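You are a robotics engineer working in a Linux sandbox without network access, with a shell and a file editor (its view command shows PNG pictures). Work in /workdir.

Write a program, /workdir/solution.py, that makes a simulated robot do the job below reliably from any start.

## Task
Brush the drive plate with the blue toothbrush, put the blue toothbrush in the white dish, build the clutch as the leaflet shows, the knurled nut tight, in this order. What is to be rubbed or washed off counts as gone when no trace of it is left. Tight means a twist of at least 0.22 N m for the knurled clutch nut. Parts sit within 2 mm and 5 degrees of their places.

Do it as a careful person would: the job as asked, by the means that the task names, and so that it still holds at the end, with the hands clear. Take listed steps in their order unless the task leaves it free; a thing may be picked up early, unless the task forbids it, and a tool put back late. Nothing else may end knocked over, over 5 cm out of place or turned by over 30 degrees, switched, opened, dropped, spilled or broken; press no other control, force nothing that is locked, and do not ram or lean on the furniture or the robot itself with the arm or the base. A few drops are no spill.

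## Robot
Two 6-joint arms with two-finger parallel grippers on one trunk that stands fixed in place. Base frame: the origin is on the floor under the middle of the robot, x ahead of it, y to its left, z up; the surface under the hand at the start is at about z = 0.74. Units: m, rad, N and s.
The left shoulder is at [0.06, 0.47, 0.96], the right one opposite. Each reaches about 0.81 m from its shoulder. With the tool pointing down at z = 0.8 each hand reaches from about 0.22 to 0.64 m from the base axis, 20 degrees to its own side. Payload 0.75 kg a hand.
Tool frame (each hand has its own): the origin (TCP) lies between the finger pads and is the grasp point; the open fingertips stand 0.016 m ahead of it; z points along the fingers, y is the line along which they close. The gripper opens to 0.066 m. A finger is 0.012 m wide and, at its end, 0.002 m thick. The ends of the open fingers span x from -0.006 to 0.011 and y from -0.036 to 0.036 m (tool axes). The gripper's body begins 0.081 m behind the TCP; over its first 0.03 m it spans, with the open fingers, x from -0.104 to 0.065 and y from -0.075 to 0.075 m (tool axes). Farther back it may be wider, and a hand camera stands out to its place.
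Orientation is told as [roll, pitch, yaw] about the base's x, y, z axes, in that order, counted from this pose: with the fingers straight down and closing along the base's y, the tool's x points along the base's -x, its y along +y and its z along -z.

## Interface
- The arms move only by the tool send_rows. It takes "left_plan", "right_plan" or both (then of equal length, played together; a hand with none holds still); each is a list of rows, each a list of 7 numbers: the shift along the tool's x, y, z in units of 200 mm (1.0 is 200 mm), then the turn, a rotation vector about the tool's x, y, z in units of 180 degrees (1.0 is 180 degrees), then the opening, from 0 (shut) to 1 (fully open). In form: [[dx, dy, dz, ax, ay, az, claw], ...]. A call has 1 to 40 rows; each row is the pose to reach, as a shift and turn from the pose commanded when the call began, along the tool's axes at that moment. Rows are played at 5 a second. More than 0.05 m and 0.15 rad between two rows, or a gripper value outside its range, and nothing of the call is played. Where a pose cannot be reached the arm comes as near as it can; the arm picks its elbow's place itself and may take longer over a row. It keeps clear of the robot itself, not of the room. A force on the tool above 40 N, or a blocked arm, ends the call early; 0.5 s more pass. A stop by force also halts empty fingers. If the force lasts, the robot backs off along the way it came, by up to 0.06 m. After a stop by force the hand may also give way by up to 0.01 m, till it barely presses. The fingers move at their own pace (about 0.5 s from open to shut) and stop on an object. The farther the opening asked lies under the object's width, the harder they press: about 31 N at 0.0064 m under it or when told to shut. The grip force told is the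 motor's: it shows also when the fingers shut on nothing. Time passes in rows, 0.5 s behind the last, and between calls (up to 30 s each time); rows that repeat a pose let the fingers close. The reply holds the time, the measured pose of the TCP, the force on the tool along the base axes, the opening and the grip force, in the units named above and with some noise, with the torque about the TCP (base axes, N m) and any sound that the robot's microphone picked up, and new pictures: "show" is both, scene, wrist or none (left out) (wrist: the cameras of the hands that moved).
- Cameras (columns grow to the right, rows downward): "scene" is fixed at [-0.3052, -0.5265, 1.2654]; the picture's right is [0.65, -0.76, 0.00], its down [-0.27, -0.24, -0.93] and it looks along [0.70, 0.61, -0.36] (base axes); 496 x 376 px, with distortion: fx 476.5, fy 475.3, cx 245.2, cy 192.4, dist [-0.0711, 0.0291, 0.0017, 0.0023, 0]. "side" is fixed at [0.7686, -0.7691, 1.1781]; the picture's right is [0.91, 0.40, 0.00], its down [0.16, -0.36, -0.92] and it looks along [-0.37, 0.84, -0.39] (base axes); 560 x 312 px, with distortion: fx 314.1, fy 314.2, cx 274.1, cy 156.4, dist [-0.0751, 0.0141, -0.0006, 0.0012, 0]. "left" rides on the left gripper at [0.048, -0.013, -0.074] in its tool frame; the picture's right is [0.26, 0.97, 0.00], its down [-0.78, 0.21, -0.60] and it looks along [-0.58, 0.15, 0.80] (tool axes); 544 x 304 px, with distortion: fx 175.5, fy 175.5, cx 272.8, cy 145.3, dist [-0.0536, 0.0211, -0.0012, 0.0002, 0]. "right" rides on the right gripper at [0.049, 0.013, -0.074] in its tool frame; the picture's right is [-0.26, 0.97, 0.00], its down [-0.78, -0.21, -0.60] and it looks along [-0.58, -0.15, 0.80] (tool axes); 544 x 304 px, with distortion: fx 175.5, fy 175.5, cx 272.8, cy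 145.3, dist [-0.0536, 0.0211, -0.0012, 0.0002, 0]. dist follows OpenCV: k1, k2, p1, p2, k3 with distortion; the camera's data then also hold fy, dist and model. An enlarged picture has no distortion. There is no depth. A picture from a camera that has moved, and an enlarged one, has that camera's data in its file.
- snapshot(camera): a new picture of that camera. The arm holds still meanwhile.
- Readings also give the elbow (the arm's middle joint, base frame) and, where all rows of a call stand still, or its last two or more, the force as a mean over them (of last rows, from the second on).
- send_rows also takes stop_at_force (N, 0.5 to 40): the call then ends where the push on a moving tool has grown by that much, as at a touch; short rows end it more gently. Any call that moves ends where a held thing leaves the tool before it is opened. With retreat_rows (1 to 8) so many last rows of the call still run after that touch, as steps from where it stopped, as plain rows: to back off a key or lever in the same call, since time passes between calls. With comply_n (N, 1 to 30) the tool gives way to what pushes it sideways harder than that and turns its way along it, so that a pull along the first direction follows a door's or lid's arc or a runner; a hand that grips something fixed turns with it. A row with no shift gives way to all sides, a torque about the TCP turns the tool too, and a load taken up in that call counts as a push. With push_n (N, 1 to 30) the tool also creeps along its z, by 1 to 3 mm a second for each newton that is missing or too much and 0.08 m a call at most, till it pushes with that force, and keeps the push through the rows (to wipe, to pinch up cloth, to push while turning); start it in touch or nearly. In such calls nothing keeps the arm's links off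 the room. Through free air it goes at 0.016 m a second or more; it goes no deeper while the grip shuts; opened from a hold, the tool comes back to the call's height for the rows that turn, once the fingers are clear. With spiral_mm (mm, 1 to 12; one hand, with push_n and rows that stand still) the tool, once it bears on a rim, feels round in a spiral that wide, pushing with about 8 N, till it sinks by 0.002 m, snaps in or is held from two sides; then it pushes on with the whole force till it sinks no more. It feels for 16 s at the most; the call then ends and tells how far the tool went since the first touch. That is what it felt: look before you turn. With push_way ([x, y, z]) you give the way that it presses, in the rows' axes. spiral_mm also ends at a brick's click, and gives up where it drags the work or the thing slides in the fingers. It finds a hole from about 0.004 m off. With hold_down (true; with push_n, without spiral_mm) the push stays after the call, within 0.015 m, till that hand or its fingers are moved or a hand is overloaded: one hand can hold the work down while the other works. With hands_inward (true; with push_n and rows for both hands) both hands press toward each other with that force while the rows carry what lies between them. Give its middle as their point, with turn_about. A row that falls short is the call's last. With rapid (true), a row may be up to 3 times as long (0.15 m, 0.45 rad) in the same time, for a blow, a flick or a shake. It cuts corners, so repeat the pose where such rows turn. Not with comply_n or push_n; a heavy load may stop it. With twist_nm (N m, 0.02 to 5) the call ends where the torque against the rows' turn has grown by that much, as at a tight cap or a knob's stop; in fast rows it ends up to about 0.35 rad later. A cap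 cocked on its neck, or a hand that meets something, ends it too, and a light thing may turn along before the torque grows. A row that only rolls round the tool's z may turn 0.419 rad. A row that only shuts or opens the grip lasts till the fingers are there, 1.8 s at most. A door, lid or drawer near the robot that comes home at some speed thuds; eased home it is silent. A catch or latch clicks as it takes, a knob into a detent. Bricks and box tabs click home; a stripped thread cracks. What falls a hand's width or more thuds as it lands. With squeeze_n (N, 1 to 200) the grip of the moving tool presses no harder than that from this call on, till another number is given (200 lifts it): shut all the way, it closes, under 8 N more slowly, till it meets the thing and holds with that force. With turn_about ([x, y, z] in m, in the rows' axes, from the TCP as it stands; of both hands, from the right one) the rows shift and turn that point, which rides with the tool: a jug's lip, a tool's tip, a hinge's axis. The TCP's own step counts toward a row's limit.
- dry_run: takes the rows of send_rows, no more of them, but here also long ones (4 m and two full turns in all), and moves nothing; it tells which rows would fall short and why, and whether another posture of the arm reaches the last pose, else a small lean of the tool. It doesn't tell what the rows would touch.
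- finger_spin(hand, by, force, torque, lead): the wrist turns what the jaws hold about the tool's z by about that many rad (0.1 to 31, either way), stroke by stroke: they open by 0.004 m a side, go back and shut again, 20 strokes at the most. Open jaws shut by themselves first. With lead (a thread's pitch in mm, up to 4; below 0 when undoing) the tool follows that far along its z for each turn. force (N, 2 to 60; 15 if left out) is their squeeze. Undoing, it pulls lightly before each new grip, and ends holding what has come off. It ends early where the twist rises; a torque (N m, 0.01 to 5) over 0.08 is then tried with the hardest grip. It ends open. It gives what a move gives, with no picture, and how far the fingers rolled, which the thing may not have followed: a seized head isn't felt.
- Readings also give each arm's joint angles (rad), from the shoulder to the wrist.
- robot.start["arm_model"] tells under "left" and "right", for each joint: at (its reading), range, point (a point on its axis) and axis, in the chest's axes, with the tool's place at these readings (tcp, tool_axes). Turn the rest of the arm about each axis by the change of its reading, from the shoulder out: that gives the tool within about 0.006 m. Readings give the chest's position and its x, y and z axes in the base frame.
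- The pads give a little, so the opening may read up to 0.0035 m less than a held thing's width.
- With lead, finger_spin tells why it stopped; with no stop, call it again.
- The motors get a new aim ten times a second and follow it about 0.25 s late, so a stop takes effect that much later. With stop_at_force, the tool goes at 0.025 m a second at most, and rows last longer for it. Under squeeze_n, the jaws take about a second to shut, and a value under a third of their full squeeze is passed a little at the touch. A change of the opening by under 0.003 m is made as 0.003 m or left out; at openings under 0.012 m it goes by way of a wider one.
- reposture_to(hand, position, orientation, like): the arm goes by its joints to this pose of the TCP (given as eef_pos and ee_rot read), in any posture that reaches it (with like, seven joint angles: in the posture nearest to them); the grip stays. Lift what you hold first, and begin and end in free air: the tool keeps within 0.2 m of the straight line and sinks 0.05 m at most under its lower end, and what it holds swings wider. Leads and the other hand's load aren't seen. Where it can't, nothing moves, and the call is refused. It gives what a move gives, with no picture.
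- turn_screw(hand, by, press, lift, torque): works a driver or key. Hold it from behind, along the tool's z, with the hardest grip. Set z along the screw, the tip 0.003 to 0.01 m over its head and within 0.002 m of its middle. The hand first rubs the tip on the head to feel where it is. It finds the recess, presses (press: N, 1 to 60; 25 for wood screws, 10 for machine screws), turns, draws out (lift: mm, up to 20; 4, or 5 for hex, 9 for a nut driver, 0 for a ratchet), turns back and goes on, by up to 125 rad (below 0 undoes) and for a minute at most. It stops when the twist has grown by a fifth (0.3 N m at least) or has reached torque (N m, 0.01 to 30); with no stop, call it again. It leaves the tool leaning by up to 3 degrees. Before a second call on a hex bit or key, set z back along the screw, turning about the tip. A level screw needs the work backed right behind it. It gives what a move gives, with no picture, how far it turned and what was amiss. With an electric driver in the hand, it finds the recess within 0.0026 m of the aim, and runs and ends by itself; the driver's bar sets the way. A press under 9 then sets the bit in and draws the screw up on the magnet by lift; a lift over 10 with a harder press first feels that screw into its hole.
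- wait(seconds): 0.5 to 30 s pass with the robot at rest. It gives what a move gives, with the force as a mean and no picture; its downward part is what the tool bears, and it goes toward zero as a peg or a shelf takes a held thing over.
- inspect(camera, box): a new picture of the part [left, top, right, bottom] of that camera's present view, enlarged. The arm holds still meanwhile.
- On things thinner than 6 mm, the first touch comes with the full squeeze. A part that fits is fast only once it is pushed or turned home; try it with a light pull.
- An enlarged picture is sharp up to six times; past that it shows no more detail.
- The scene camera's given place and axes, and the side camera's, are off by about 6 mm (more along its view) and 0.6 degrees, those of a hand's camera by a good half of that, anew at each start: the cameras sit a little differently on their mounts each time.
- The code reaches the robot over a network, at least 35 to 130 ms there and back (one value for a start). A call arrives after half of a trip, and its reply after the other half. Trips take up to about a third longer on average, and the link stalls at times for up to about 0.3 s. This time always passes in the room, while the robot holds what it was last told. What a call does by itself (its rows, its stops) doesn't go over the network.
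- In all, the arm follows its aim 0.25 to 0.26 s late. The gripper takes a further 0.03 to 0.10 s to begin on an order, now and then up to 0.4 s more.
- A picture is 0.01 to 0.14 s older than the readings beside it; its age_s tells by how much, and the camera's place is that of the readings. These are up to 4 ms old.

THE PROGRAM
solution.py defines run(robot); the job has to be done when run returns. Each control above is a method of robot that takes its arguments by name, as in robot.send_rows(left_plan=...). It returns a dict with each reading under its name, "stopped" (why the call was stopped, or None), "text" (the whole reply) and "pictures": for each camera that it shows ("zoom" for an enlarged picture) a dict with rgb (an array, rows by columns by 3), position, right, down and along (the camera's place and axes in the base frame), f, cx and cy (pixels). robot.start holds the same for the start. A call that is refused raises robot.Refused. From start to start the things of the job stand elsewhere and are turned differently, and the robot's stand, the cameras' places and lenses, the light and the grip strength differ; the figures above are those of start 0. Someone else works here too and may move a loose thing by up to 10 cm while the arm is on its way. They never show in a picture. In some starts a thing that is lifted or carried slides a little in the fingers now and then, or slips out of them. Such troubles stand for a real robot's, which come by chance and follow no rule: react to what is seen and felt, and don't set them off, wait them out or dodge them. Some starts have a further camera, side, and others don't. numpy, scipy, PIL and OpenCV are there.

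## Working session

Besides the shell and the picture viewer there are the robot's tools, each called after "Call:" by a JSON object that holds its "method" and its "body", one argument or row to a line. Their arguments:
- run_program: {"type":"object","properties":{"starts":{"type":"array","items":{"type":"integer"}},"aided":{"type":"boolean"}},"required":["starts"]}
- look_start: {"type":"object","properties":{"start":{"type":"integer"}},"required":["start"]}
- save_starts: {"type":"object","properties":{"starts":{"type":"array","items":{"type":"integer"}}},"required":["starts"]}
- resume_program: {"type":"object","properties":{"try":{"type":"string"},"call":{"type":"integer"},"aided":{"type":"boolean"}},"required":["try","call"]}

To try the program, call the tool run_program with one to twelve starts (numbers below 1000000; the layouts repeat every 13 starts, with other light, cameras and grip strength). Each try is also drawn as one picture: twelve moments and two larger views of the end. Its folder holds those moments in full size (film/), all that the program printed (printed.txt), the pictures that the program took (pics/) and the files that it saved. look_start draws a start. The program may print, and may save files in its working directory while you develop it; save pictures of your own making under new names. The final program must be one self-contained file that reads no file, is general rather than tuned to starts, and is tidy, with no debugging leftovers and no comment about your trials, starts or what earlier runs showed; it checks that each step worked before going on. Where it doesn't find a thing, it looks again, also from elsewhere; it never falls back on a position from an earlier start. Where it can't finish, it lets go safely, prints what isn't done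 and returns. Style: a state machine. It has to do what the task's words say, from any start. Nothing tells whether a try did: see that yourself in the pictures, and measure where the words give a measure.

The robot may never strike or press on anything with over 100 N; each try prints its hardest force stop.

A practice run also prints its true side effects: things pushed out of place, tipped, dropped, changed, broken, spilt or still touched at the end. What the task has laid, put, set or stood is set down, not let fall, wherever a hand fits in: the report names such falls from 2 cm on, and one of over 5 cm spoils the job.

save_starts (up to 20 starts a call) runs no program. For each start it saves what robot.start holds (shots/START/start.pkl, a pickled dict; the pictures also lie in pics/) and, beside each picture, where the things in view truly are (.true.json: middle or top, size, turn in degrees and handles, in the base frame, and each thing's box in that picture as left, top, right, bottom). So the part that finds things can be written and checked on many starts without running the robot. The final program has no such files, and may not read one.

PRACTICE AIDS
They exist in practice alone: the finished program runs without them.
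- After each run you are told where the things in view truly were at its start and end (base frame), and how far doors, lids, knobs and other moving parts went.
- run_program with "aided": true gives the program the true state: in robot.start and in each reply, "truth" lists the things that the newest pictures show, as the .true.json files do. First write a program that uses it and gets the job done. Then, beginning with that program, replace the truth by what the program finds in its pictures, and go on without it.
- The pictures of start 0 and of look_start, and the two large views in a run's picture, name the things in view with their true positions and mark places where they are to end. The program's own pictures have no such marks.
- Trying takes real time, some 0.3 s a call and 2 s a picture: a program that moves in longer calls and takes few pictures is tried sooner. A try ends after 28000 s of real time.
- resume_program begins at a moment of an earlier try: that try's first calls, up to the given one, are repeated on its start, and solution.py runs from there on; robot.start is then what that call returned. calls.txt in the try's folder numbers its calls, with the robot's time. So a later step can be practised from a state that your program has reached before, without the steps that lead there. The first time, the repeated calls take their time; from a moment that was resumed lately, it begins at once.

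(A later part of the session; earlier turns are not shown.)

```bash
cd /workdir && wc -l src/* && cat mk.py ed.py
```

```text
    94 src/a_geom.py
    50 src/b_kin.py
   100 src/c_shape.py
   198 src/d_parts.py
   178 src/e_view.py
    72 src/f_hand.py
   217 src/g_arm.py
   111 src/h_map.py
   162 src/i_a_world.py
   153 src/i_b_chart.py
   223 src/j_plan.py
   309 src/k_hand.py
   115 src/l_team.py
   497 src/m_job.py
  2479 total
"""mk.py exp/x.py : solution.py = src modules + that file"""
import sys,glob
mods=sorted(glob.glob('/workdir/src/[a-z]_*.py'))
open('/workdir/solution.py','w').write(''.join(open(f).read() for f in mods+sys.argv[1:]))
import re
def sub(f,a,b,n=1):
    s=open('src/'+f).read(); assert s.count(a)>=1,(f,a); assert n!=1 or s.count(a)==1,(f,a,s.count(a)); open('src/'+f,'w').write(s.replace(a,b))
def between(f,a,b,new):
    s=open('src/'+f).read(); i=s.index(a); j=s.index(b,i+1) if b else len(s); open('src/'+f,'w').write(s[:i]+new+s[j:])
```

```bash
cd /workdir && cat src/k_hand.py
```

```text
# ----------------------------------------------------------------------------- a hand at work

class Mishap(Exception):
    """A step went wrong in a way that a fresh look may mend."""


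class Search:
    """Where an opening may be, given the places at which a part has met its rim."""

    GRID = np.stack(np.meshgrid(*[np.arange(-4, 4.01, 0.2)] * 2), -1) * MM

    def __init__(self, window):
        self.window = window
        self.belief = (1 + np.sum(self.GRID ** 2, -1) / MM ** 2) ** -2.0

    def missed(self, place):
        self.belief *= 1 - 0.85 * np.exp(-np.sum((self.GRID - place) ** 2, -1) / self.window ** 2)

    def best(self):
        chance = cv2.GaussianBlur(self.belief, (0, 0), 0.6 * self.window / (0.2 * MM))
        return np.r_[self.GRID[np.unravel_index(np.argmax(chance), chance.shape)], 0]


PLAIN_SHARE = {PLATE: 0.6, BRUSH: 0.93}       # a fit that finds this much of the outline needs no rival


class Hand(Arm):
    """An arm at work: it looks at things, takes them and sets them down."""

    def __init__(self, robot, name, world):
        super().__init__(robot, name)
        self.world, self.calibration = world, Calibration(self)
        self.held = None            # the thing in the hand
        self.hold = None            # the grip that was chosen for it
        self.grasp = None           # the tool's pose in that thing's frame, as last seen

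    # -- travelling

    def bulk(self):
        """Points on the hand and on what it holds, in the tool frame."""
        points = np.r_[finger_points(max(self.width, self.claw * OPENING)), BODY]
        return np.r_[points, move(inv(self.grasp), self.held.kind.points)] if self.held else points

    def travel(self, T):
        """Go to a pose, as low as is safe but over everything on the way."""
        points = self.bulk()
        poses = [self.tool_at(q) for q in [self.goal] + self.sweep(self.joints_for(T))]
        lifts = np.pad([self.world.lift(move(P, points)) for P in poses], 1, "edge")
        way = [self.raised(P, lifts[k:k + 3].max()) for k, P in enumerate(poses)]
        route = self.line(way[0], 15 * MM) + [self.joints_for(way[0])] * int(lifts[0] > 10 * MM)
        for start, end in zip(way, way[1:]):
            route += self.line(end, 40 * MM, start)
        route += [route[-1]] * int(lifts[-1] > 10 * MM) + self.line(T, 12 * MM, way[-1])
        self.need(self.send(route + route[-1:], learn=length(route[-1] - self.goal)))

    def need(self, arrived):
        """Raise a mishap if a move was cut short or the held thing has gone."""
        if self.held and (self.width < 0.5 * self.hold.width or self.says("left the tool")):
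            lost = self.let_go()
            self.world.drop(lost)
            raise Mishap(f"the {lost.kind.name} slipped out of the hand")
        if not arrived:
            raise Mishap(f"the {self.name} arm was stopped")

    def park(self):
        side = np.sign(self.chain.shoulder[1])
        self.travel(pose(self.chain.shoulder + [0.32 if self.held else 0.24, 0.04 * side, -0.02], leaning(0.15 * side, 0)))

    def view_pose(self, point, distance, turn=0.0, lean=0.0):
        """A pose from which the camera sees a point behind the fingers."""
        home, points = self.bearing(point), self.bulk()
        for farther in (0, 0.03, 0.06):
            for angle in sorted(np.arange(-0.3, 1.1, 0.05), key=lambda angle: abs(angle - lean)):
                R = rot(polar(angle, home - np.pi / 2)) @ leaning(home + turn, 0)
                ray = unit(R @ [-0.3, self.mount[1, 3] * (40 if self.held else -5), 1.0])
                T = pose(point - ray * (distance + farther) - R @ self.mount[:3, 3], R)
                if self.strain(T) < 4 and self.world.clearance(move(T, points)) >= 20 * MM:
                    return T
        return None

    def view(self, point, distance, turn=0.0, lean=0.0):
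        """Go where the camera sees a point; False if there is no such place."""
        self.claw = self.claw if self.held else 1.0
        T = self.view_pose(point, distance, turn, lean)
        if T is not None:
            self.travel(T)
        return T is not None

    # -- looking

    def picture(self, points, margin=0.0, of_held=False):
        """A picture enlarged round points in the room, with the fingers and a brush in them struck out."""
        points = (points[:, None] + polar(margin, spokes(4))).reshape(-1, 3)
        view = self.look(move(inv(self.tool @ self.mount), points))
        mask_fingers(view, self.width, self.mount)
        if self.held and self.held.kind is BRUSH and not of_held:
            mask(view, move(inv(self.grasp @ self.mount), BRUSH.points))
        return view

    def camera(self, view):
        return self.tool_at(view.q) @ self.mount

    def hiders(self, view, thing):
        """What may hide a thing, with its pose in the camera."""
        back = inv(self.camera(view))
        near = [(other.kind.shape, back @ other.T) for other in self.world.things
                if other is not thing and other.kind.shape.solids
                and length(other.middle - thing.middle) < other.kind.radius + thing.kind.radius + 0.02]
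        if self.held and self.held is not thing:
            near.append((self.held.kind.shape, inv(self.grasp @ self.mount)))
        return near

    def learn_mount(self, least):
        """Find how the camera sits on the hand, from the fingers in its pictures.
        False if less than that share of their outline shows."""
        fits = []
        for width in (0.6 * OPENING, OPENING):
            self.grip(width)
            shape, T = finger_shape(self.width, self.mount), inv(self.mount)
            view = self.look(move(T, shape.rows[:, :3]), 0.3)
            _, found = max((view.match(shape, shifted(T, UP * depth), 0.14 * view.f, blur=1.5)
                            for depth in np.arange(-21, 22, 3) * MM), key=lambda found: found[0])
            fits.append(refine(shape, pose(found[:3, 3], T[:3, :3]), [(view, np.eye(4), [])],
                               scatter(8 * MM, 0.01), 10, T))
            self.note("mount", view, shape, fits[-1])
        if min(fit.share for fit in fits) < least:
            return False
        for fit in fits:
            self.calibration.add_mount(fit)
        return True

    def seek(self, view, thing, doubt, turn):
        """Fit a thing that may be this far off its pose to a picture."""
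        spread = self.calibration.doubt(view, thing.T, thing.spot) + thing.spread(doubt, turn)
        return locate(view, thing.kind.shape, inv(self.camera(view)) @ thing.T,
                      spread + scatter(2.5 * MM, DEG) * thing.landmark, self.hiders(view, thing))

    def sight(self, thing, doubt, turn, view=None):
        """Look at a thing that may be this far off its pose, and correct the pose.
        A landmark also improves the calibration. False if the thing is not there."""
        calibration = self.calibration
        view = view or self.picture(thing.points, 3 * doubt + 3 * MM)
        fit = self.seek(view, thing, doubt, turn)
        self.note("sight", view, thing.kind, fit, thing.T)
        if fit.share < 0.5 or fit.count < 20:
            return False
        if thing.landmark:
            if thing.spot not in calibration.spots:
                thing.spot = Spot(self.camera(view) @ fit.T, thing.level)
            calibration.add(view, thing.spot, fit)
            fit = refine(thing.kind.shape, fit.T, [(view, np.eye(4), self.hiders(view, thing))],
                         calibration.doubt(view, thing.spot.T, thing.spot), 2,
                         inv(self.camera(view)) @ thing.spot.T)
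        T = self.camera(view) @ fit.T
        thing.T = T if thing.lying or thing.level is None else flat(*T[:3, 3], yaw_of(T))
        return True

    def recognise(self, thing, aside=0.0, lean=0.0):
        """Look at a thing from close by, in whichever way it may lie; False if it is not there."""
        if not self.view(thing.middle, 0.12 + 0.8 * min(thing.kind.radius, 0.1), aside, lean):
            return False
        doubt, enough = (8 * MM, PLAIN_SHARE.get(thing.kind, 0.8)) if thing.level else (14 * MM, 0.9)
        turn = np.pi if thing.kind in LANDMARKS and not thing.known else 8 * DEG
        view, thing.spot = self.picture(thing.points, 3 * doubt + 3 * MM), None
        for other in self.world.all(SPRING) if thing.kind is SPRING else []:
            if other is not thing and other.fitted:
                mask(view, move(inv(self.camera(view)), other.points))
        best, before = None, (thing.T, thing.level)
        needed = 0.0
        for thing.T, thing.level in [before] + thing.postures(self.bearing(thing.middle)):
            share = self.seek(view, thing, doubt, turn).share
            if share > max(needed + 0.07 * (thing.level != before[1]), 0.5 if thing.level else 0.66):
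                best, needed = (thing.T, thing.level), share + 0.05
                if share > enough:
                    break
        thing.T, thing.level = best or before
        if not (self.sight(thing, doubt, turn, view) and best):
            thing.T, thing.level = before
            return False
        if thing.rest and not thing.rest.known and thing.level:
            self.see_rest(view, thing)
        thing.known = True
        return True

    def see_rest(self, view, disc):
        """Find how the rest under a disc is turned."""
        rest, camera = disc.rest, self.camera(view)
        rest.T = flat(*disc.T[:2, 3], disc.T[2, 3] - REST, yaw_of(rest.T))
        fit = locate(view, rest.kind.shape, inv(camera) @ rest.T,
                     scatter(np.array([2, 2, 0.5]) * MM, np.array([0.3, 0.3, 6]) * DEG), self.hiders(view, rest))
        self.note("sight", view, rest.kind, fit, rest.T)
        T = camera @ fit.T if fit.share > 0.5 else rest.T
        rest.T, rest.known = flat(*T[:2, 3], TABLE, yaw_of(T)), True

    def note(self, *what):
        pass

    def calibrate(self, thing, distance):
        """Look at a thing from five sides, to find the errors in the arm's readings."""
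        seen, doubt, turn = 0, 15 * MM, 5 * DEG
        for aside, lean, scale in ((0, 0, 1.1), (1.2, 0.3, 1), (-1.2, 0.15, 1), (0, 0.6, 1), (-0.3, 0.1, 0.9)):
            if self.view(thing.middle, distance * scale, aside, lean) and self.sight(thing, doubt, turn):
                seen, doubt, turn = seen + 1, 2 * MM, DEG
        return seen >= 4

    def check_hold(self, loose):
        """See how the thing lies in the hand; `loose` widens the search for it."""
        kind, G = self.held.kind, self.grasp
        self.held.T = self.tool @ inv(G)
        view = self.picture(self.held.points, 5 * MM * loose + 3 * MM, of_held=True)
        pads = carry(flat(*move(G, TIP), np.arctan2(-G[0, 1], G[1, 1])))
        turns = np.array([0.4, 1.5, 0.3] if kind is BRUSH else [0.4, 1, 2]) * DEG
        spread = pads @ scatter(np.array([1, 0.3, 0.5]) * MM, turns) @ pads.T
        fit, wide = (locate(view, kind.shape, inv(G @ self.mount), spread * scale ** 2, self.hiders(view, self.held))
                     for scale in (loose, 6))
        self.note("hold", view, kind, fit, self.held.T, wide)
        if wide.share > max(fit.share + 0.07, 0.55):
            fit = wide
        if fit.share > 0.42 and fit.count > 12:
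            self.grasp = inv(self.mount @ fit.T)

    # -- taking and setting down

    def take(self, thing, grip):
        """Come down on a thing, close on it and lift it."""
        self.claw = grip.opening / OPENING
        self.travel(shifted(thing.T @ grip.T, UP * (thing.kind.height + 14 * MM)))
        if not self.sight(thing, 2 * MM, 1.5 * DEG):
            raise Mishap(f"the {thing.kind.name} is not where it was")
        T = thing.T @ grip.T
        self.need(self.poise(shifted(T, UP * 5 * MM), within=1.0 * MM))
        for attempt in range(5):
            self.need(self.stroke(shifted(T, -UP * 1.2 * MM * grip.flush), 9 * MM, not grip.flush))
            miss = self.miss(T)
            self.note("take", miss)
            if length(miss[:2]) < 1.5 * MM and (grip.flush or abs(miss[2]) < grip.slack):
                break
        if not grip.flush:
            self.ease()
        self.grip(0, 6, squeeze_n=200)
        G = inv(thing.T) @ self.tool
        self.note("closed", self.miss(T))
        if not -4 * MM < self.width - grip.width < 2.5 * MM:
            self.release(grip.opening, 30 * MM)
            raise Mishap(f"the fingers missed the {thing.kind.name}")
        self.held, self.hold = thing, grip
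        self.grasp = G @ pose((0, (inv(G) @ grip.T)[1, 3], 0))
        self.world.things.remove(thing)
        self.burden(thing.kind.weight)
        self.need(self.slide(self.raised(T, 35 * MM), 6 * MM))
        self.check_hold(2.5)

    def let_go(self):
        """Give the held thing back to the world, where the hand last had it."""
        thing, self.held = self.held, None
        thing.T, thing.spot, thing.rest, thing.level = self.tool @ inv(self.grasp), None, None, None
        self.world.things.append(thing)
        self.burden(-thing.kind.weight)
        return thing

    def release(self, opening, rise):
        """Open the fingers and draw the hand straight up."""
        if self.held:
            self.let_go()
        self.ease()
        self.grip(opening)
        self.slide(self.raised(self.tool, rise), 6 * MM)

    def held_miss(self, T):
        """By what the held thing is off from a pose."""
        return (self.tool @ inv(self.grasp))[:3, 3] - T[:3, 3]

    def enter(self, gate, depth, window):
        """Peck the held part that deep past a rim that it meets at the pose `gate`; False if it will not go."""
        search, bias = Search(window), np.zeros(3)
        for _ in range(12):
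            aim = search.best()
            self.need(self.stroke(shifted(gate, aim + bias - UP * (depth + 2.7 * MM)) @ self.grasp, depth + 8 * MM))
            miss = self.held_miss(gate)
            self.note("peck", miss, aim, bias)
            if miss[2] < -depth:
                return True
            search.missed(miss[:2])
            bias[:2] = np.clip(bias + 0.5 * (aim - miss), -1.5 * MM, 1.5 * MM)[:2]
        return False

    def settle(self, T):
        """Lower the held part to a pose until it bears; the height by which it stays short."""
        self.need(self.slide(shifted(T, -UP * 1.5 * MM) @ self.grasp, 3 * MM))
        for beyond in (3.5 * MM, 5.5 * MM):
            if self.held_miss(T)[2] > 1.5 * MM:
                self.need(self.slide(shifted(T, -UP * beyond) @ self.grasp, 3 * MM))
        self.note("settle", self.held_miss(T))
        return self.held_miss(T)[2]

    def set_down(self, place):
        """Stand the held thing in a place and let go of it."""
        thing = self.held
        self.travel(shifted(place, UP * 20 * MM) @ self.grasp)
        self.check_hold(1.5)
        low = max(0.0, -move(self.grasp, finger_points(self.width))[:, 2].min())
        self.need(self.poise(shifted(place, UP * (low + 5 * MM)) @ self.grasp, within=1.5 * MM))
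        self.need(self.stroke(shifted(place, UP * (low - 0.7 * MM)) @ self.grasp, 8 * MM))
        self.note("set", self.held_miss(place))
        self.release(self.width + 10 * MM, 40 * MM)
        thing.T = flat(*thing.T[:2, 3], place[2, 3], yaw_of(thing.T) - yaw_of(place)) @ pose(axes=place[:3, :3])
        thing.level = TABLE if tilt_of(place) < DEG else None
```

```bash
cd /workdir && cat src/l_team.py src/i_a_world.py src/i_b_chart.py
```

```text
# ----------------------------------------------------------------------------- both hands

ROWS = (0.33, 0.5, 0.67)
SCANS = {"left": [(x, y) for y, way in ((0.56, 1), (0.27, -1), (-0.02, 1)) for x in ROWS[::way]],
         "right": [(x, y) for y, way in ((-0.33, 1), (-0.04, -1)) for x in ROWS[::way]]}
FIELD = np.array([[0.11, 0.2, 0], [0.11, -0.2, 0], [-0.11, 0.17, 0], [-0.11, -0.17, 0]])


class Team:
    """Both hands, of which one at a time is out over the table, and their search for things."""

    def __init__(self, robot):
        self.world = World()
        self.planner = Planner(self.world)
        self.left, self.right = self.hands = [Hand(robot, name, self.world) for name in ("left", "right")]
        self.out = self.right

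    def use(self, hand):
        if self.out is not hand:
            self.out.park()
            self.out = hand
        return hand

    def scan(self, hand, places=None, shift=(0, 0)):
        """Pictures from high over some places, or else over the hand's whole side of the table."""
        self.use(hand)
        points = [np.r_[np.add(place[:2], shift), TABLE] for place in (SCANS[hand.name] if places is None else places)]
        return [(hand, hand.picture(point + FIELD)) for point in points
                if hand.view(point, 0.34, -0.8 * hand.bearing(point), 0.15)]

    def take_stock(self, shots):
        """Enter what the pictures show of the things that are still missing; True if none is left."""
        charts = {height: Chart(shots, height) for height in {height for height, _ in STOCK.values()}}
        for kind, (height, _) in STOCK.items():
            missing = kind.count - len(self.world.all(kind))
            for thing in charts[height].things(kind, self.world)[:missing] if missing else []:
                self.world.add(thing)
        self.world.ground = np.vstack([thing.points[:, :2] for thing in self.world.things if thing.kind is not LEAFLET])
        return all(len(self.world.all(kind)) == kind.count for kind in STOCK)

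    def search(self, kind, hand, near=None):
        """Look for a thing round a place, and then all over the table."""
        other = self.right if hand is self.left else self.left
        rounds = [] if near is None else [(hand, [near]), (hand, near + polar(0.12, spokes(4)))]
        for scanner, places in rounds + [(hand, None), (other, None)]:
            shots = self.scan(scanner, places)
            for height in {STOCK[kind][0], 4 * MM}:
                for thing in Chart(shots, height).things(kind, self.world)[:2]:
                    thing.level = None if kind is BRUSH else thing.level
                    self.world.add(thing)
                    if scanner.recognise(thing):
                        return thing
                    self.world.things.remove(thing)
        raise Mishap(f"no {kind.name} is to be found")

    def loose(self, kind):
        """The things of a kind that are not on the jig; they are sought if none is known."""
        things = [thing for thing in self.world.all(kind) if not thing.fitted]
        return things or [self.search(kind, self.out)]

    def find(self, hand, thing):
        """The thing as seen from close by, or the one that is found in its stead."""
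        sides = [(0, 0)] if thing.level else [(0, 0), (0.9, 0.3), (-0.9, 0.2)]
        if any(self.use(hand).recognise(thing, *side) for side in sides):
            return thing
        self.world.things.remove(thing)
        try:
            return self.search(thing.kind, hand, thing.middle)
        except Mishap:
            self.world.things.append(thing)
            raise

    def align(self, by_left, by_right):
        """Make both arms agree on a point that they have seen."""
        ways = [np.cross(UP, by_left - hand.chain.shoulder)[:2] * sign for hand, sign in zip(self.hands, (1, -1))]
        angles = np.linalg.solve(np.column_stack(ways), (by_right - by_left)[:2])
        if np.abs(angles).max() > 8 * DEG:
            raise Mishap("the arms do not agree on where the drive plate lies")
        turn, _ = [hand.calibration.swing(angle) for hand, angle in zip(self.hands, angles)]
        for thing in self.world.things:
            thing.T = turn @ thing.T

    def shift(self, thing, user, onward, limit=np.inf):
        """Move a part to where its user can work with it; False if that would cost more than the limit."""
        plans = {hand: self.planner.shift(hand, thing, user, onward, limit) for hand in self.hands if not hand.held}
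        hand = min(plans, key=lambda hand: plans[hand][2])
        if plans[hand][2] >= limit:
            if limit == np.inf:
                raise Mishap(f"the {thing.kind.name} is out of reach")
            return False
        if tilt_of(plans[hand][1]) > LEAN / 2:
            self.find(hand, self.world.one(PLATE))
        thing = self.find(hand, thing)
        grip, place, cost = self.planner.shift(hand, thing, user, onward)
        if cost < np.inf:
            self.take(hand, thing, grip)
            hand.set_down(place)
            thing.moves += 1
        return True

    def take(self, hand, thing, grip):
        self.planner.failed.append(thing.T @ grip.T)
        self.use(hand).take(thing, grip)
        self.planner.failed.pop()

    def put_down(self, hand):
        """Stand the held thing on a free part of the table."""
        spots = self.world.free_spots(hand.held, [hand.chain.shoulder])
        for spot in spots:
            place = self.planner.place_for(hand, [flat(*(spot + UP * MM), yaw) for yaw in HEADINGS], 30 * MM)
            if place is not None:
                return self.use(hand).set_down(shifted(place, -UP * MM))
        raise Mishap(f"there is no room for the {hand.held.kind.name}")


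# ----------------------------------------------------------------------------- what lies where

class Thing:
    """Something on the table, where it was last seen."""

    def __init__(self, kind, T, level=TABLE):
        self.kind, self.T = kind, T
        self.level = level          # the height that it lies flat on, if that is known
        self.spot = None            # its place in the calibration, for as long as it stays put
        self.rest = None            # what it lies on, if not on the table
        self.known = False          # it has been seen from close by
        self.moves = 0              # how often it has been moved to a handier place
        self.fitted = False

    @property
    def middle(self):
        return move(self.T, UP * self.kind.height / 2)

    @property
    def points(self):
        return move(self.T, self.kind.points)

    @property
    def lying(self):
        return tilt_of(self.T) > 45 * DEG

    @property
    def landmark(self):
        return self.kind in LANDMARKS and self.level is not None and not self.fitted

    def sits_in(self, seat):
        off = inv(seat) @ self.T
        return length(off[:2, 3]) < 2 * MM and abs(off[2, 3]) + 0.5 * self.kind.reach * tilt_of(off) < 2.3 * MM

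    def spread(self, doubt, turn):
        """The covariance, in its own frame, of its pose if it may be this far off along the table."""
        rise, tilt = (0, 0) if self.level is not None else (max(doubt / 2, 2 * MM), max(10 * doubt, 2 * DEG))
        back = carry(pose(axes=self.T[:3, :3].T))
        return back @ scatter([doubt, doubt, rise], [tilt, tilt, turn]) @ back.T

    def postures(self, bearing):
        """The other ways in which the thing may lie at its place, with their levels."""
        upright = flat(*self.T[:3, 3], yaw_of(self.T))
        if self.kind is BRUSH:
            return [(self.T @ flat(0, 0, 0, np.pi), self.level)]
        if self.kind is SPRING:
            on_side = pose((-SPRING.height / 2, 0, SPRING.radius), rot([0, np.pi / 2, 0]))
            return [(flat(*self.T[:3, 3], bearing + yaw) @ on_side, self.level)
                    for yaw in np.arange(100, 270, 20) * DEG if not self.lying]
        leans = np.r_[[[0, 0, 0]], polar(0.2, spokes(6)), polar(0.4, spokes(10))]
        return [(upright @ pose(axes=rot(lean)), None) for lean in leans if self.kind is not DISH]


AWKWARD = 8                 # the cost of a pose that is taken only for want of a better one


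class World:
    """The things that are known, and the room that they leave."""

    CARRY = 45 * MM             # nothing travels lower than this over the table

    def __init__(self):
        self.things = []
        self.ground = np.zeros((0, 2))      # points where things were found, so that there is table

    def all(self, kind):
        return [thing for thing in self.things if thing.kind is kind]

    def one(self, kind):
        return self.all(kind)[0]

    def add(self, thing):
        """Enter a thing, and its rest unless that is known already."""
        if thing.rest:
            known = [rest for rest in self.all(thing.rest.kind) if length(rest.middle - thing.rest.middle) < 0.04]
            self.things += [] if known else [thing.rest]
            thing.rest = (known or [thing.rest])[0]
        self.things.append(thing)

    def vacancy(self, kind, place):
        """How believable it is, from 0 to 1, that one more such thing lies at a place."""
        belief = 1.0
        for thing in self.things:
            if thing.kind is LEAFLET:
                belief *= (place - thing.T[:2, 3]) @ unit(thing.T[:2, 0]) < 0
            elif thing.kind is kind:
                belief *= length(place - thing.middle[:2]) > kind.radius + 8 * MM
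            elif thing.kind is not DISC_REST and within(thing.points, place):
                belief = min(belief, 0.5)
        return belief

    def clearance(self, points, ignore=(), enough=20 * MM):
        """How far the nearest of the points is from the table, the robot's platform or any thing."""
        low, high = points.min(0), points.max(0)
        least = min(enough, low[2] - TABLE)
        if low[0] < PLATFORM[0] + least:
            least = min(least, np.max(points[:, ::2] - PLATFORM, 1).min())
        for thing in self.things:
            kind, place = thing.kind, thing.T[:3, 3]
            if thing not in ignore and length(place - place.clip(low, high)) < kind.reach + least:
                local = (points - place) @ thing.T[:3, :3]
                near = local[np.all(np.abs(local - kind.box[0]) < kind.box[1] + max(least, 0.0), 1)]
                least = min(least, kind.shape.distance(near).min()) if len(near) else least
        return least

    def lift(self, points):
        """How much higher the points have to be to pass over everything."""
        lift = max(0.0, TABLE + self.CARRY - points[:, 2].min())
        while lift < 0.2 and self.clearance(points + UP * lift) < 20 * MM:
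            lift += 8 * MM
        return lift

    def drop(self, thing):
        """Let a thing fall straight down, on whatever is under its rim."""
        thing.T, thing.known = flat(*thing.T[:3, 3], yaw_of(thing.T)), False
        rim = thing.kind.points[np.any(thing.kind.points[:, :2], 1)]
        rim = np.r_[rim, rim * [0.85, 0.85, 1]]
        while (room := self.clearance(move(thing.T, rim), [thing])) > 2 * MM:
            thing.T = shifted(thing.T, -UP * room)
        if thing.kind in (SPRING, NUT) and thing.T[2, 3] < TABLE + 3 * MM:
            thing.T[2, 3] = thing.level = TABLE

    def crowding(self, T, width, thing):
        """How tight a pose is for the hand that is at a thing; infinite if it does not fit.
        At a disc, the fingertips come right down on what lies below."""
        points = move(T, finger_points(width)) + UP * (4 if thing.kind in DISCS else 0.5) * MM
        fingers = self.clearance(points, [thing], 4 * MM)
        room = self.clearance(move(T, BODY)) if fingers > 0 else 0.0
        if room < 1 * MM:
            return np.inf
        return 2 * (1 - fingers / (4 * MM)) ** 2 + 2 * (1 - room / (20 * MM)) ** 2 + AWKWARD * (room < 6 * MM)

    def free_spots(self, thing, shoulders, prop=None):
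        """Places with room for a thing, the best for arms with these shoulders first.
        With a prop, they are those at which the thing overlaps its rim."""
        taken = np.vstack([other.points[:, :2] for other in self.things if other not in (thing, prop)])
        outline = outline_of(self.ground)
        spots = np.mgrid[0.2:0.8:0.01, -0.6:0.7:0.01].reshape(2, -1).T
        if prop:
            spots = (prop.middle + polar(95 * MM, spokes(48)))[:, :2]
        spots = spots[[cv2.pointPolygonTest(outline, tuple(spot.tolist()), False) > 0 for spot in spots]]
        room = cKDTree(taken).query(spots)[0] - thing.kind.radius
        far = np.max([np.linalg.norm(spots - shoulder[:2], axis=1) for shoulder in shoulders], 0)
        cost = 4 * (1 - room / 0.035).clip(0) ** 2 + ((far - 0.5) / 0.1).clip(0) ** 2
        chosen = []
        for index in np.argsort(cost):
            if room[index] > 4 * MM and all(length(spots[index] - spot[:2]) > 0.025 for spot in chosen):
                chosen.append(np.r_[spots[index], TABLE])
            if len(chosen) == 6:
                break
        return chosen


def outline_of(points):
    return cv2.convexHull(points[:, :2].astype(np.float32))


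def within(points, place):
    """Whether a place lies within the outline of some points, seen from above."""
    return cv2.pointPolygonTest(outline_of(points), tuple(place[:2].tolist()), False) > 0


# ----------------------------------------------------------------------------- finding things

def ramp(value, low, high):
    return np.clip((value - low) / (high - low), 0, 1).astype(np.float32)


class Chart:
    """The table from above, put together from pictures as it looks at one height."""

    CELL = 1.5 * MM
    GRID = np.stack(np.meshgrid(np.arange(0.15, 0.88, CELL), np.arange(-0.55, 0.8, CELL), indexing="ij"), -1)

    def __init__(self, shots, height):
        ground = np.dstack([self.GRID, np.full(self.GRID.shape[:2], TABLE + height)])
        total, weight = np.zeros(ground.shape), np.zeros(ground.shape[:2])
        for hand, view in shots:
            points = move(inv(hand.camera(view)), ground)
            pixels = view.pixels(points)
            seen = view.open_at(pixels) & (points[..., 2] > 0.05)
            colour = np.log(view.sample(pixels, view.rgb).astype(np.float32) + 6)
            if not seen.any():
                continue
            share = seen * (0.3 / np.linalg.norm(points, axis=2)) ** 4
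            total = total + (colour - np.median(colour[share > 0.2 * share.max()], 0)) * share[..., None]
            weight = weight + share
        image = (total / (weight[..., None] + 1e-9)).astype(np.float32)
        red, green, blue = np.moveaxis(image, 2, 0)
        self.white = ramp(image.min(2), 0.25, 0.45)
        self.slate = ramp(blue - red, 0.15, 0.4)
        self.blue = ramp(blue - green, 0.25, 0.5)
        self.green = ramp(green - np.maximum(red, blue), 0.1, 0.35)
        self.orange = ramp(red - blue, 0.35, 0.65)
        slope = (cv2.Sobel(image, cv2.CV_32F, 0, 1) + 1j * cv2.Sobel(image, cv2.CV_32F, 1, 0)) / 8
        whole = cv2.erode((weight > 0).astype(np.uint8), np.ones((3, 3)))
        self.edges = whole * np.sum(slope ** 2, 2) / (np.sum(np.abs(slope) ** 2, 2) + 0.05 ** 2)

    def window(self, reach):
        """The places round a cell, in mm and as complex numbers."""
        ticks = np.arange(-int(reach * MM / self.CELL), int(reach * MM / self.CELL) + 1) * self.CELL / MM
        return ticks[:, None] + 1j * ticks

    @staticmethod
    def mean(layer, weights):
        return cv2.filter2D(layer.astype(np.float32), -1, weights.astype(np.float32), borderType=cv2.BORDER_CONSTANT)

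    def rim(self, radius, width=1.5):
        """How much of a circle of this radius (mm) round each cell is an edge."""
        at = self.window(radius + 3 * width)
        band = np.exp(-0.5 * ((np.abs(at) - radius) / width) ** 2)
        band = band / band.sum() * np.exp(2j * np.angle(at))
        return (self.mean(self.edges.real, band.real) + self.mean(self.edges.imag, band.imag)).clip(0)

    def ring(self, layer, inner, outer):
        radius = np.abs(self.window(outer))
        inside = (radius >= inner) & (radius <= outer)
        return self.mean(layer, inside / inside.sum())

    def box(self, layer, half, border, yaw):
        """By how much more a box shows of a colour than its border does."""
        at = self.window(np.hypot(*half) + 2 * border) * np.exp(-1j * yaw)
        beyond = np.maximum(np.abs(at.real) - half[0], np.abs(at.imag) - half[1])
        inside, round_it = beyond < 0, (beyond > 3) & (beyond < 3 + border)
        return self.mean(layer, inside / inside.sum() - round_it / round_it.sum())

    def foot(self, yaw):
        """How well the lower edge of the white leaflet runs through each cell."""
        at = self.window(240) * np.exp(-1j * yaw)
        strip = (np.abs(at.real) < 12) & (np.abs(at.imag) < 210)
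        return self.mean(self.white, 2 * strip * np.sign(at.real) / strip.sum())

    def likeness(self, kind, yaw):
        """How much each cell looks like the middle of such a thing, from 0 to 1."""
        if kind is JIG:
            return 1.5 * self.ring(self.slate, 50, 80) - 2 * self.ring(np.maximum(self.slate, self.white), 110, 130)
        if kind is PLATE:
            return np.maximum(self.rim(56.85) - self.rim(48), 1.5 * self.rim(40, 9))
        if kind in DISCS:
            lining = self.ring(self.orange, 34, 46)
            return (np.sqrt(self.rim(49.7) * self.rim(30.5)) - self.rim(40)) * (
                lining if kind is FRICTION else 1 - lining)
        if kind is COVER:
            return np.sqrt(self.rim(46.5) * (self.rim(20.6) + self.rim(14.2)) / 2) - self.rim(35)
        if kind is NUT:
            brass = self.ring(self.orange, 9, 15) - self.ring(self.orange, 23, 29)
            return np.sqrt(self.rim(17.5) * self.rim(6.2)) + 0.3 * brass - self.rim(26)
        if kind is SPRING:
            return self.ring(self.green, 0, 7) - 2 * self.ring(self.green, 18, 26)
        if kind is BRUSH:
            return self.box(self.blue, (93, 6), 9, yaw)
        return self.box(self.white, (116, 46), 15, yaw) if kind is DISH else self.foot(yaw)

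    def candidates(self, kind):
        """The likely places of such things, as (likeness, place, yaw)."""
        yaws = {BRUSH: np.arange(-90, 90, 4), DISH: np.arange(-90, 90, 6), LEAFLET: np.arange(-24, 25, 2)}
        yaws = np.array(yaws.get(kind, [0])) * DEG
        maps = np.array([self.likeness(kind, yaw) for yaw in yaws])
        best, found = maps.max(0), []
        while len(found) < 24 and best.max() > 0.1:
            cell = np.unravel_index(np.argmax(best), best.shape)
            found.append((float(best[cell]), self.GRID[cell], yaws[np.argmax(maps[:, cell[0], cell[1]])]))
            best[np.linalg.norm(self.GRID - self.GRID[cell], axis=2) < kind.radius + 8 * MM] = 0
        return found

    def rest_under(self, place):
        """The wooden rest whose crossbar shows in the bore of a disc, if there is one."""
        at = (self.GRID - place) @ [1, 1j] / MM
        wood, at = self.orange[np.abs(at) < 23], at[np.abs(at) < 23]
        yaws = np.arange(0, 180, 2) * DEG
        bars = [np.abs((at * np.exp(-1j * yaw)).real) < 10 for yaw in yaws]
        contrast = [wood[bar].mean() - wood[~bar].mean() for bar in bars]
        return Thing(DISC_REST, flat(*place, TABLE, yaws[np.argmax(contrast)])) if max(contrast) > 0.15 else None

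    def things(self, kind, world):
        """The things of a kind that the chart shows and the world does not hold, the likeliest first."""
        found = [(likeness * world.vacancy(kind, place), place, yaw) for likeness, place, yaw in self.candidates(kind)]
        things = []
        for likeness, place, yaw in sorted(found, key=lambda item: -item[0]):
            if likeness > STOCK[kind][1]:
                rest = self.rest_under(place) if kind in DISCS else None
                level = TABLE + (REST if rest else 0)
                lean = pose(axes=rot([0, 25 * DEG * (kind is LEAFLET), 0]))
                things.append(Thing(kind, flat(*place, level, yaw) @ lean, level))
                things[-1].rest = rest
        return things


# What is to be found, the plainest first: the height of the chart that shows it, and its least likeness.
STOCK = {JIG: (16 * MM, 0.4), LEAFLET: (4 * MM, 0.5), DISH: (16 * MM, 0.55), BRUSH: (16 * MM, 0.3),
         FRICTION: (16 * MM, 0.22), STEEL: (16 * MM, 0.25), COVER: (4 * MM, 0.25), PLATE: (4 * MM, 0.2),
         NUT: (16 * MM, 0.25), SPRING: (16 * MM, 0.3)}


def browning(view, T):
    """How much browner than the table each sixteenth of the drive plate's face is; nan where hidden."""
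    angles = spokes(128, FIRST_SECTOR + np.pi / 128)[:, None]

    def tint(points):
        pixels = view.pixels(move(T, points))
        colour = view.sample(pixels, view.rgb).astype(float)
        hidden = PLATE.shape.hides(points.reshape(-1, 3) + UP * 3 * MM, inv(T)[:3, 3], 2 * MM)
        in_hole = np.linalg.norm(points[:, :, None, :2] - HOLES[:, :2], axis=3).min(2) < 8.5 * MM
        shown = view.open_at(pixels) & (colour.max(2) < 248) & ~hidden.reshape(in_hole.shape) & ~in_hole
        return np.ma.array(np.log((colour[..., 0] + 3) / (colour[..., 2] + 3)), mask=~shown)

    face = tint(polar(np.arange(28, 54, 2) * MM, angles, FACE)).reshape(16, -1)
    table = np.ma.median(tint(polar(np.arange(68, 84, 2) * MM, angles)))
    return np.where(face.count(1) > 20, np.ma.filled(np.ma.median(face, 1) - table, np.nan), np.nan)


FIRST_SECTOR = -4 * DEG
CLEAN = 0.185               # bare steel is no browner than this
```

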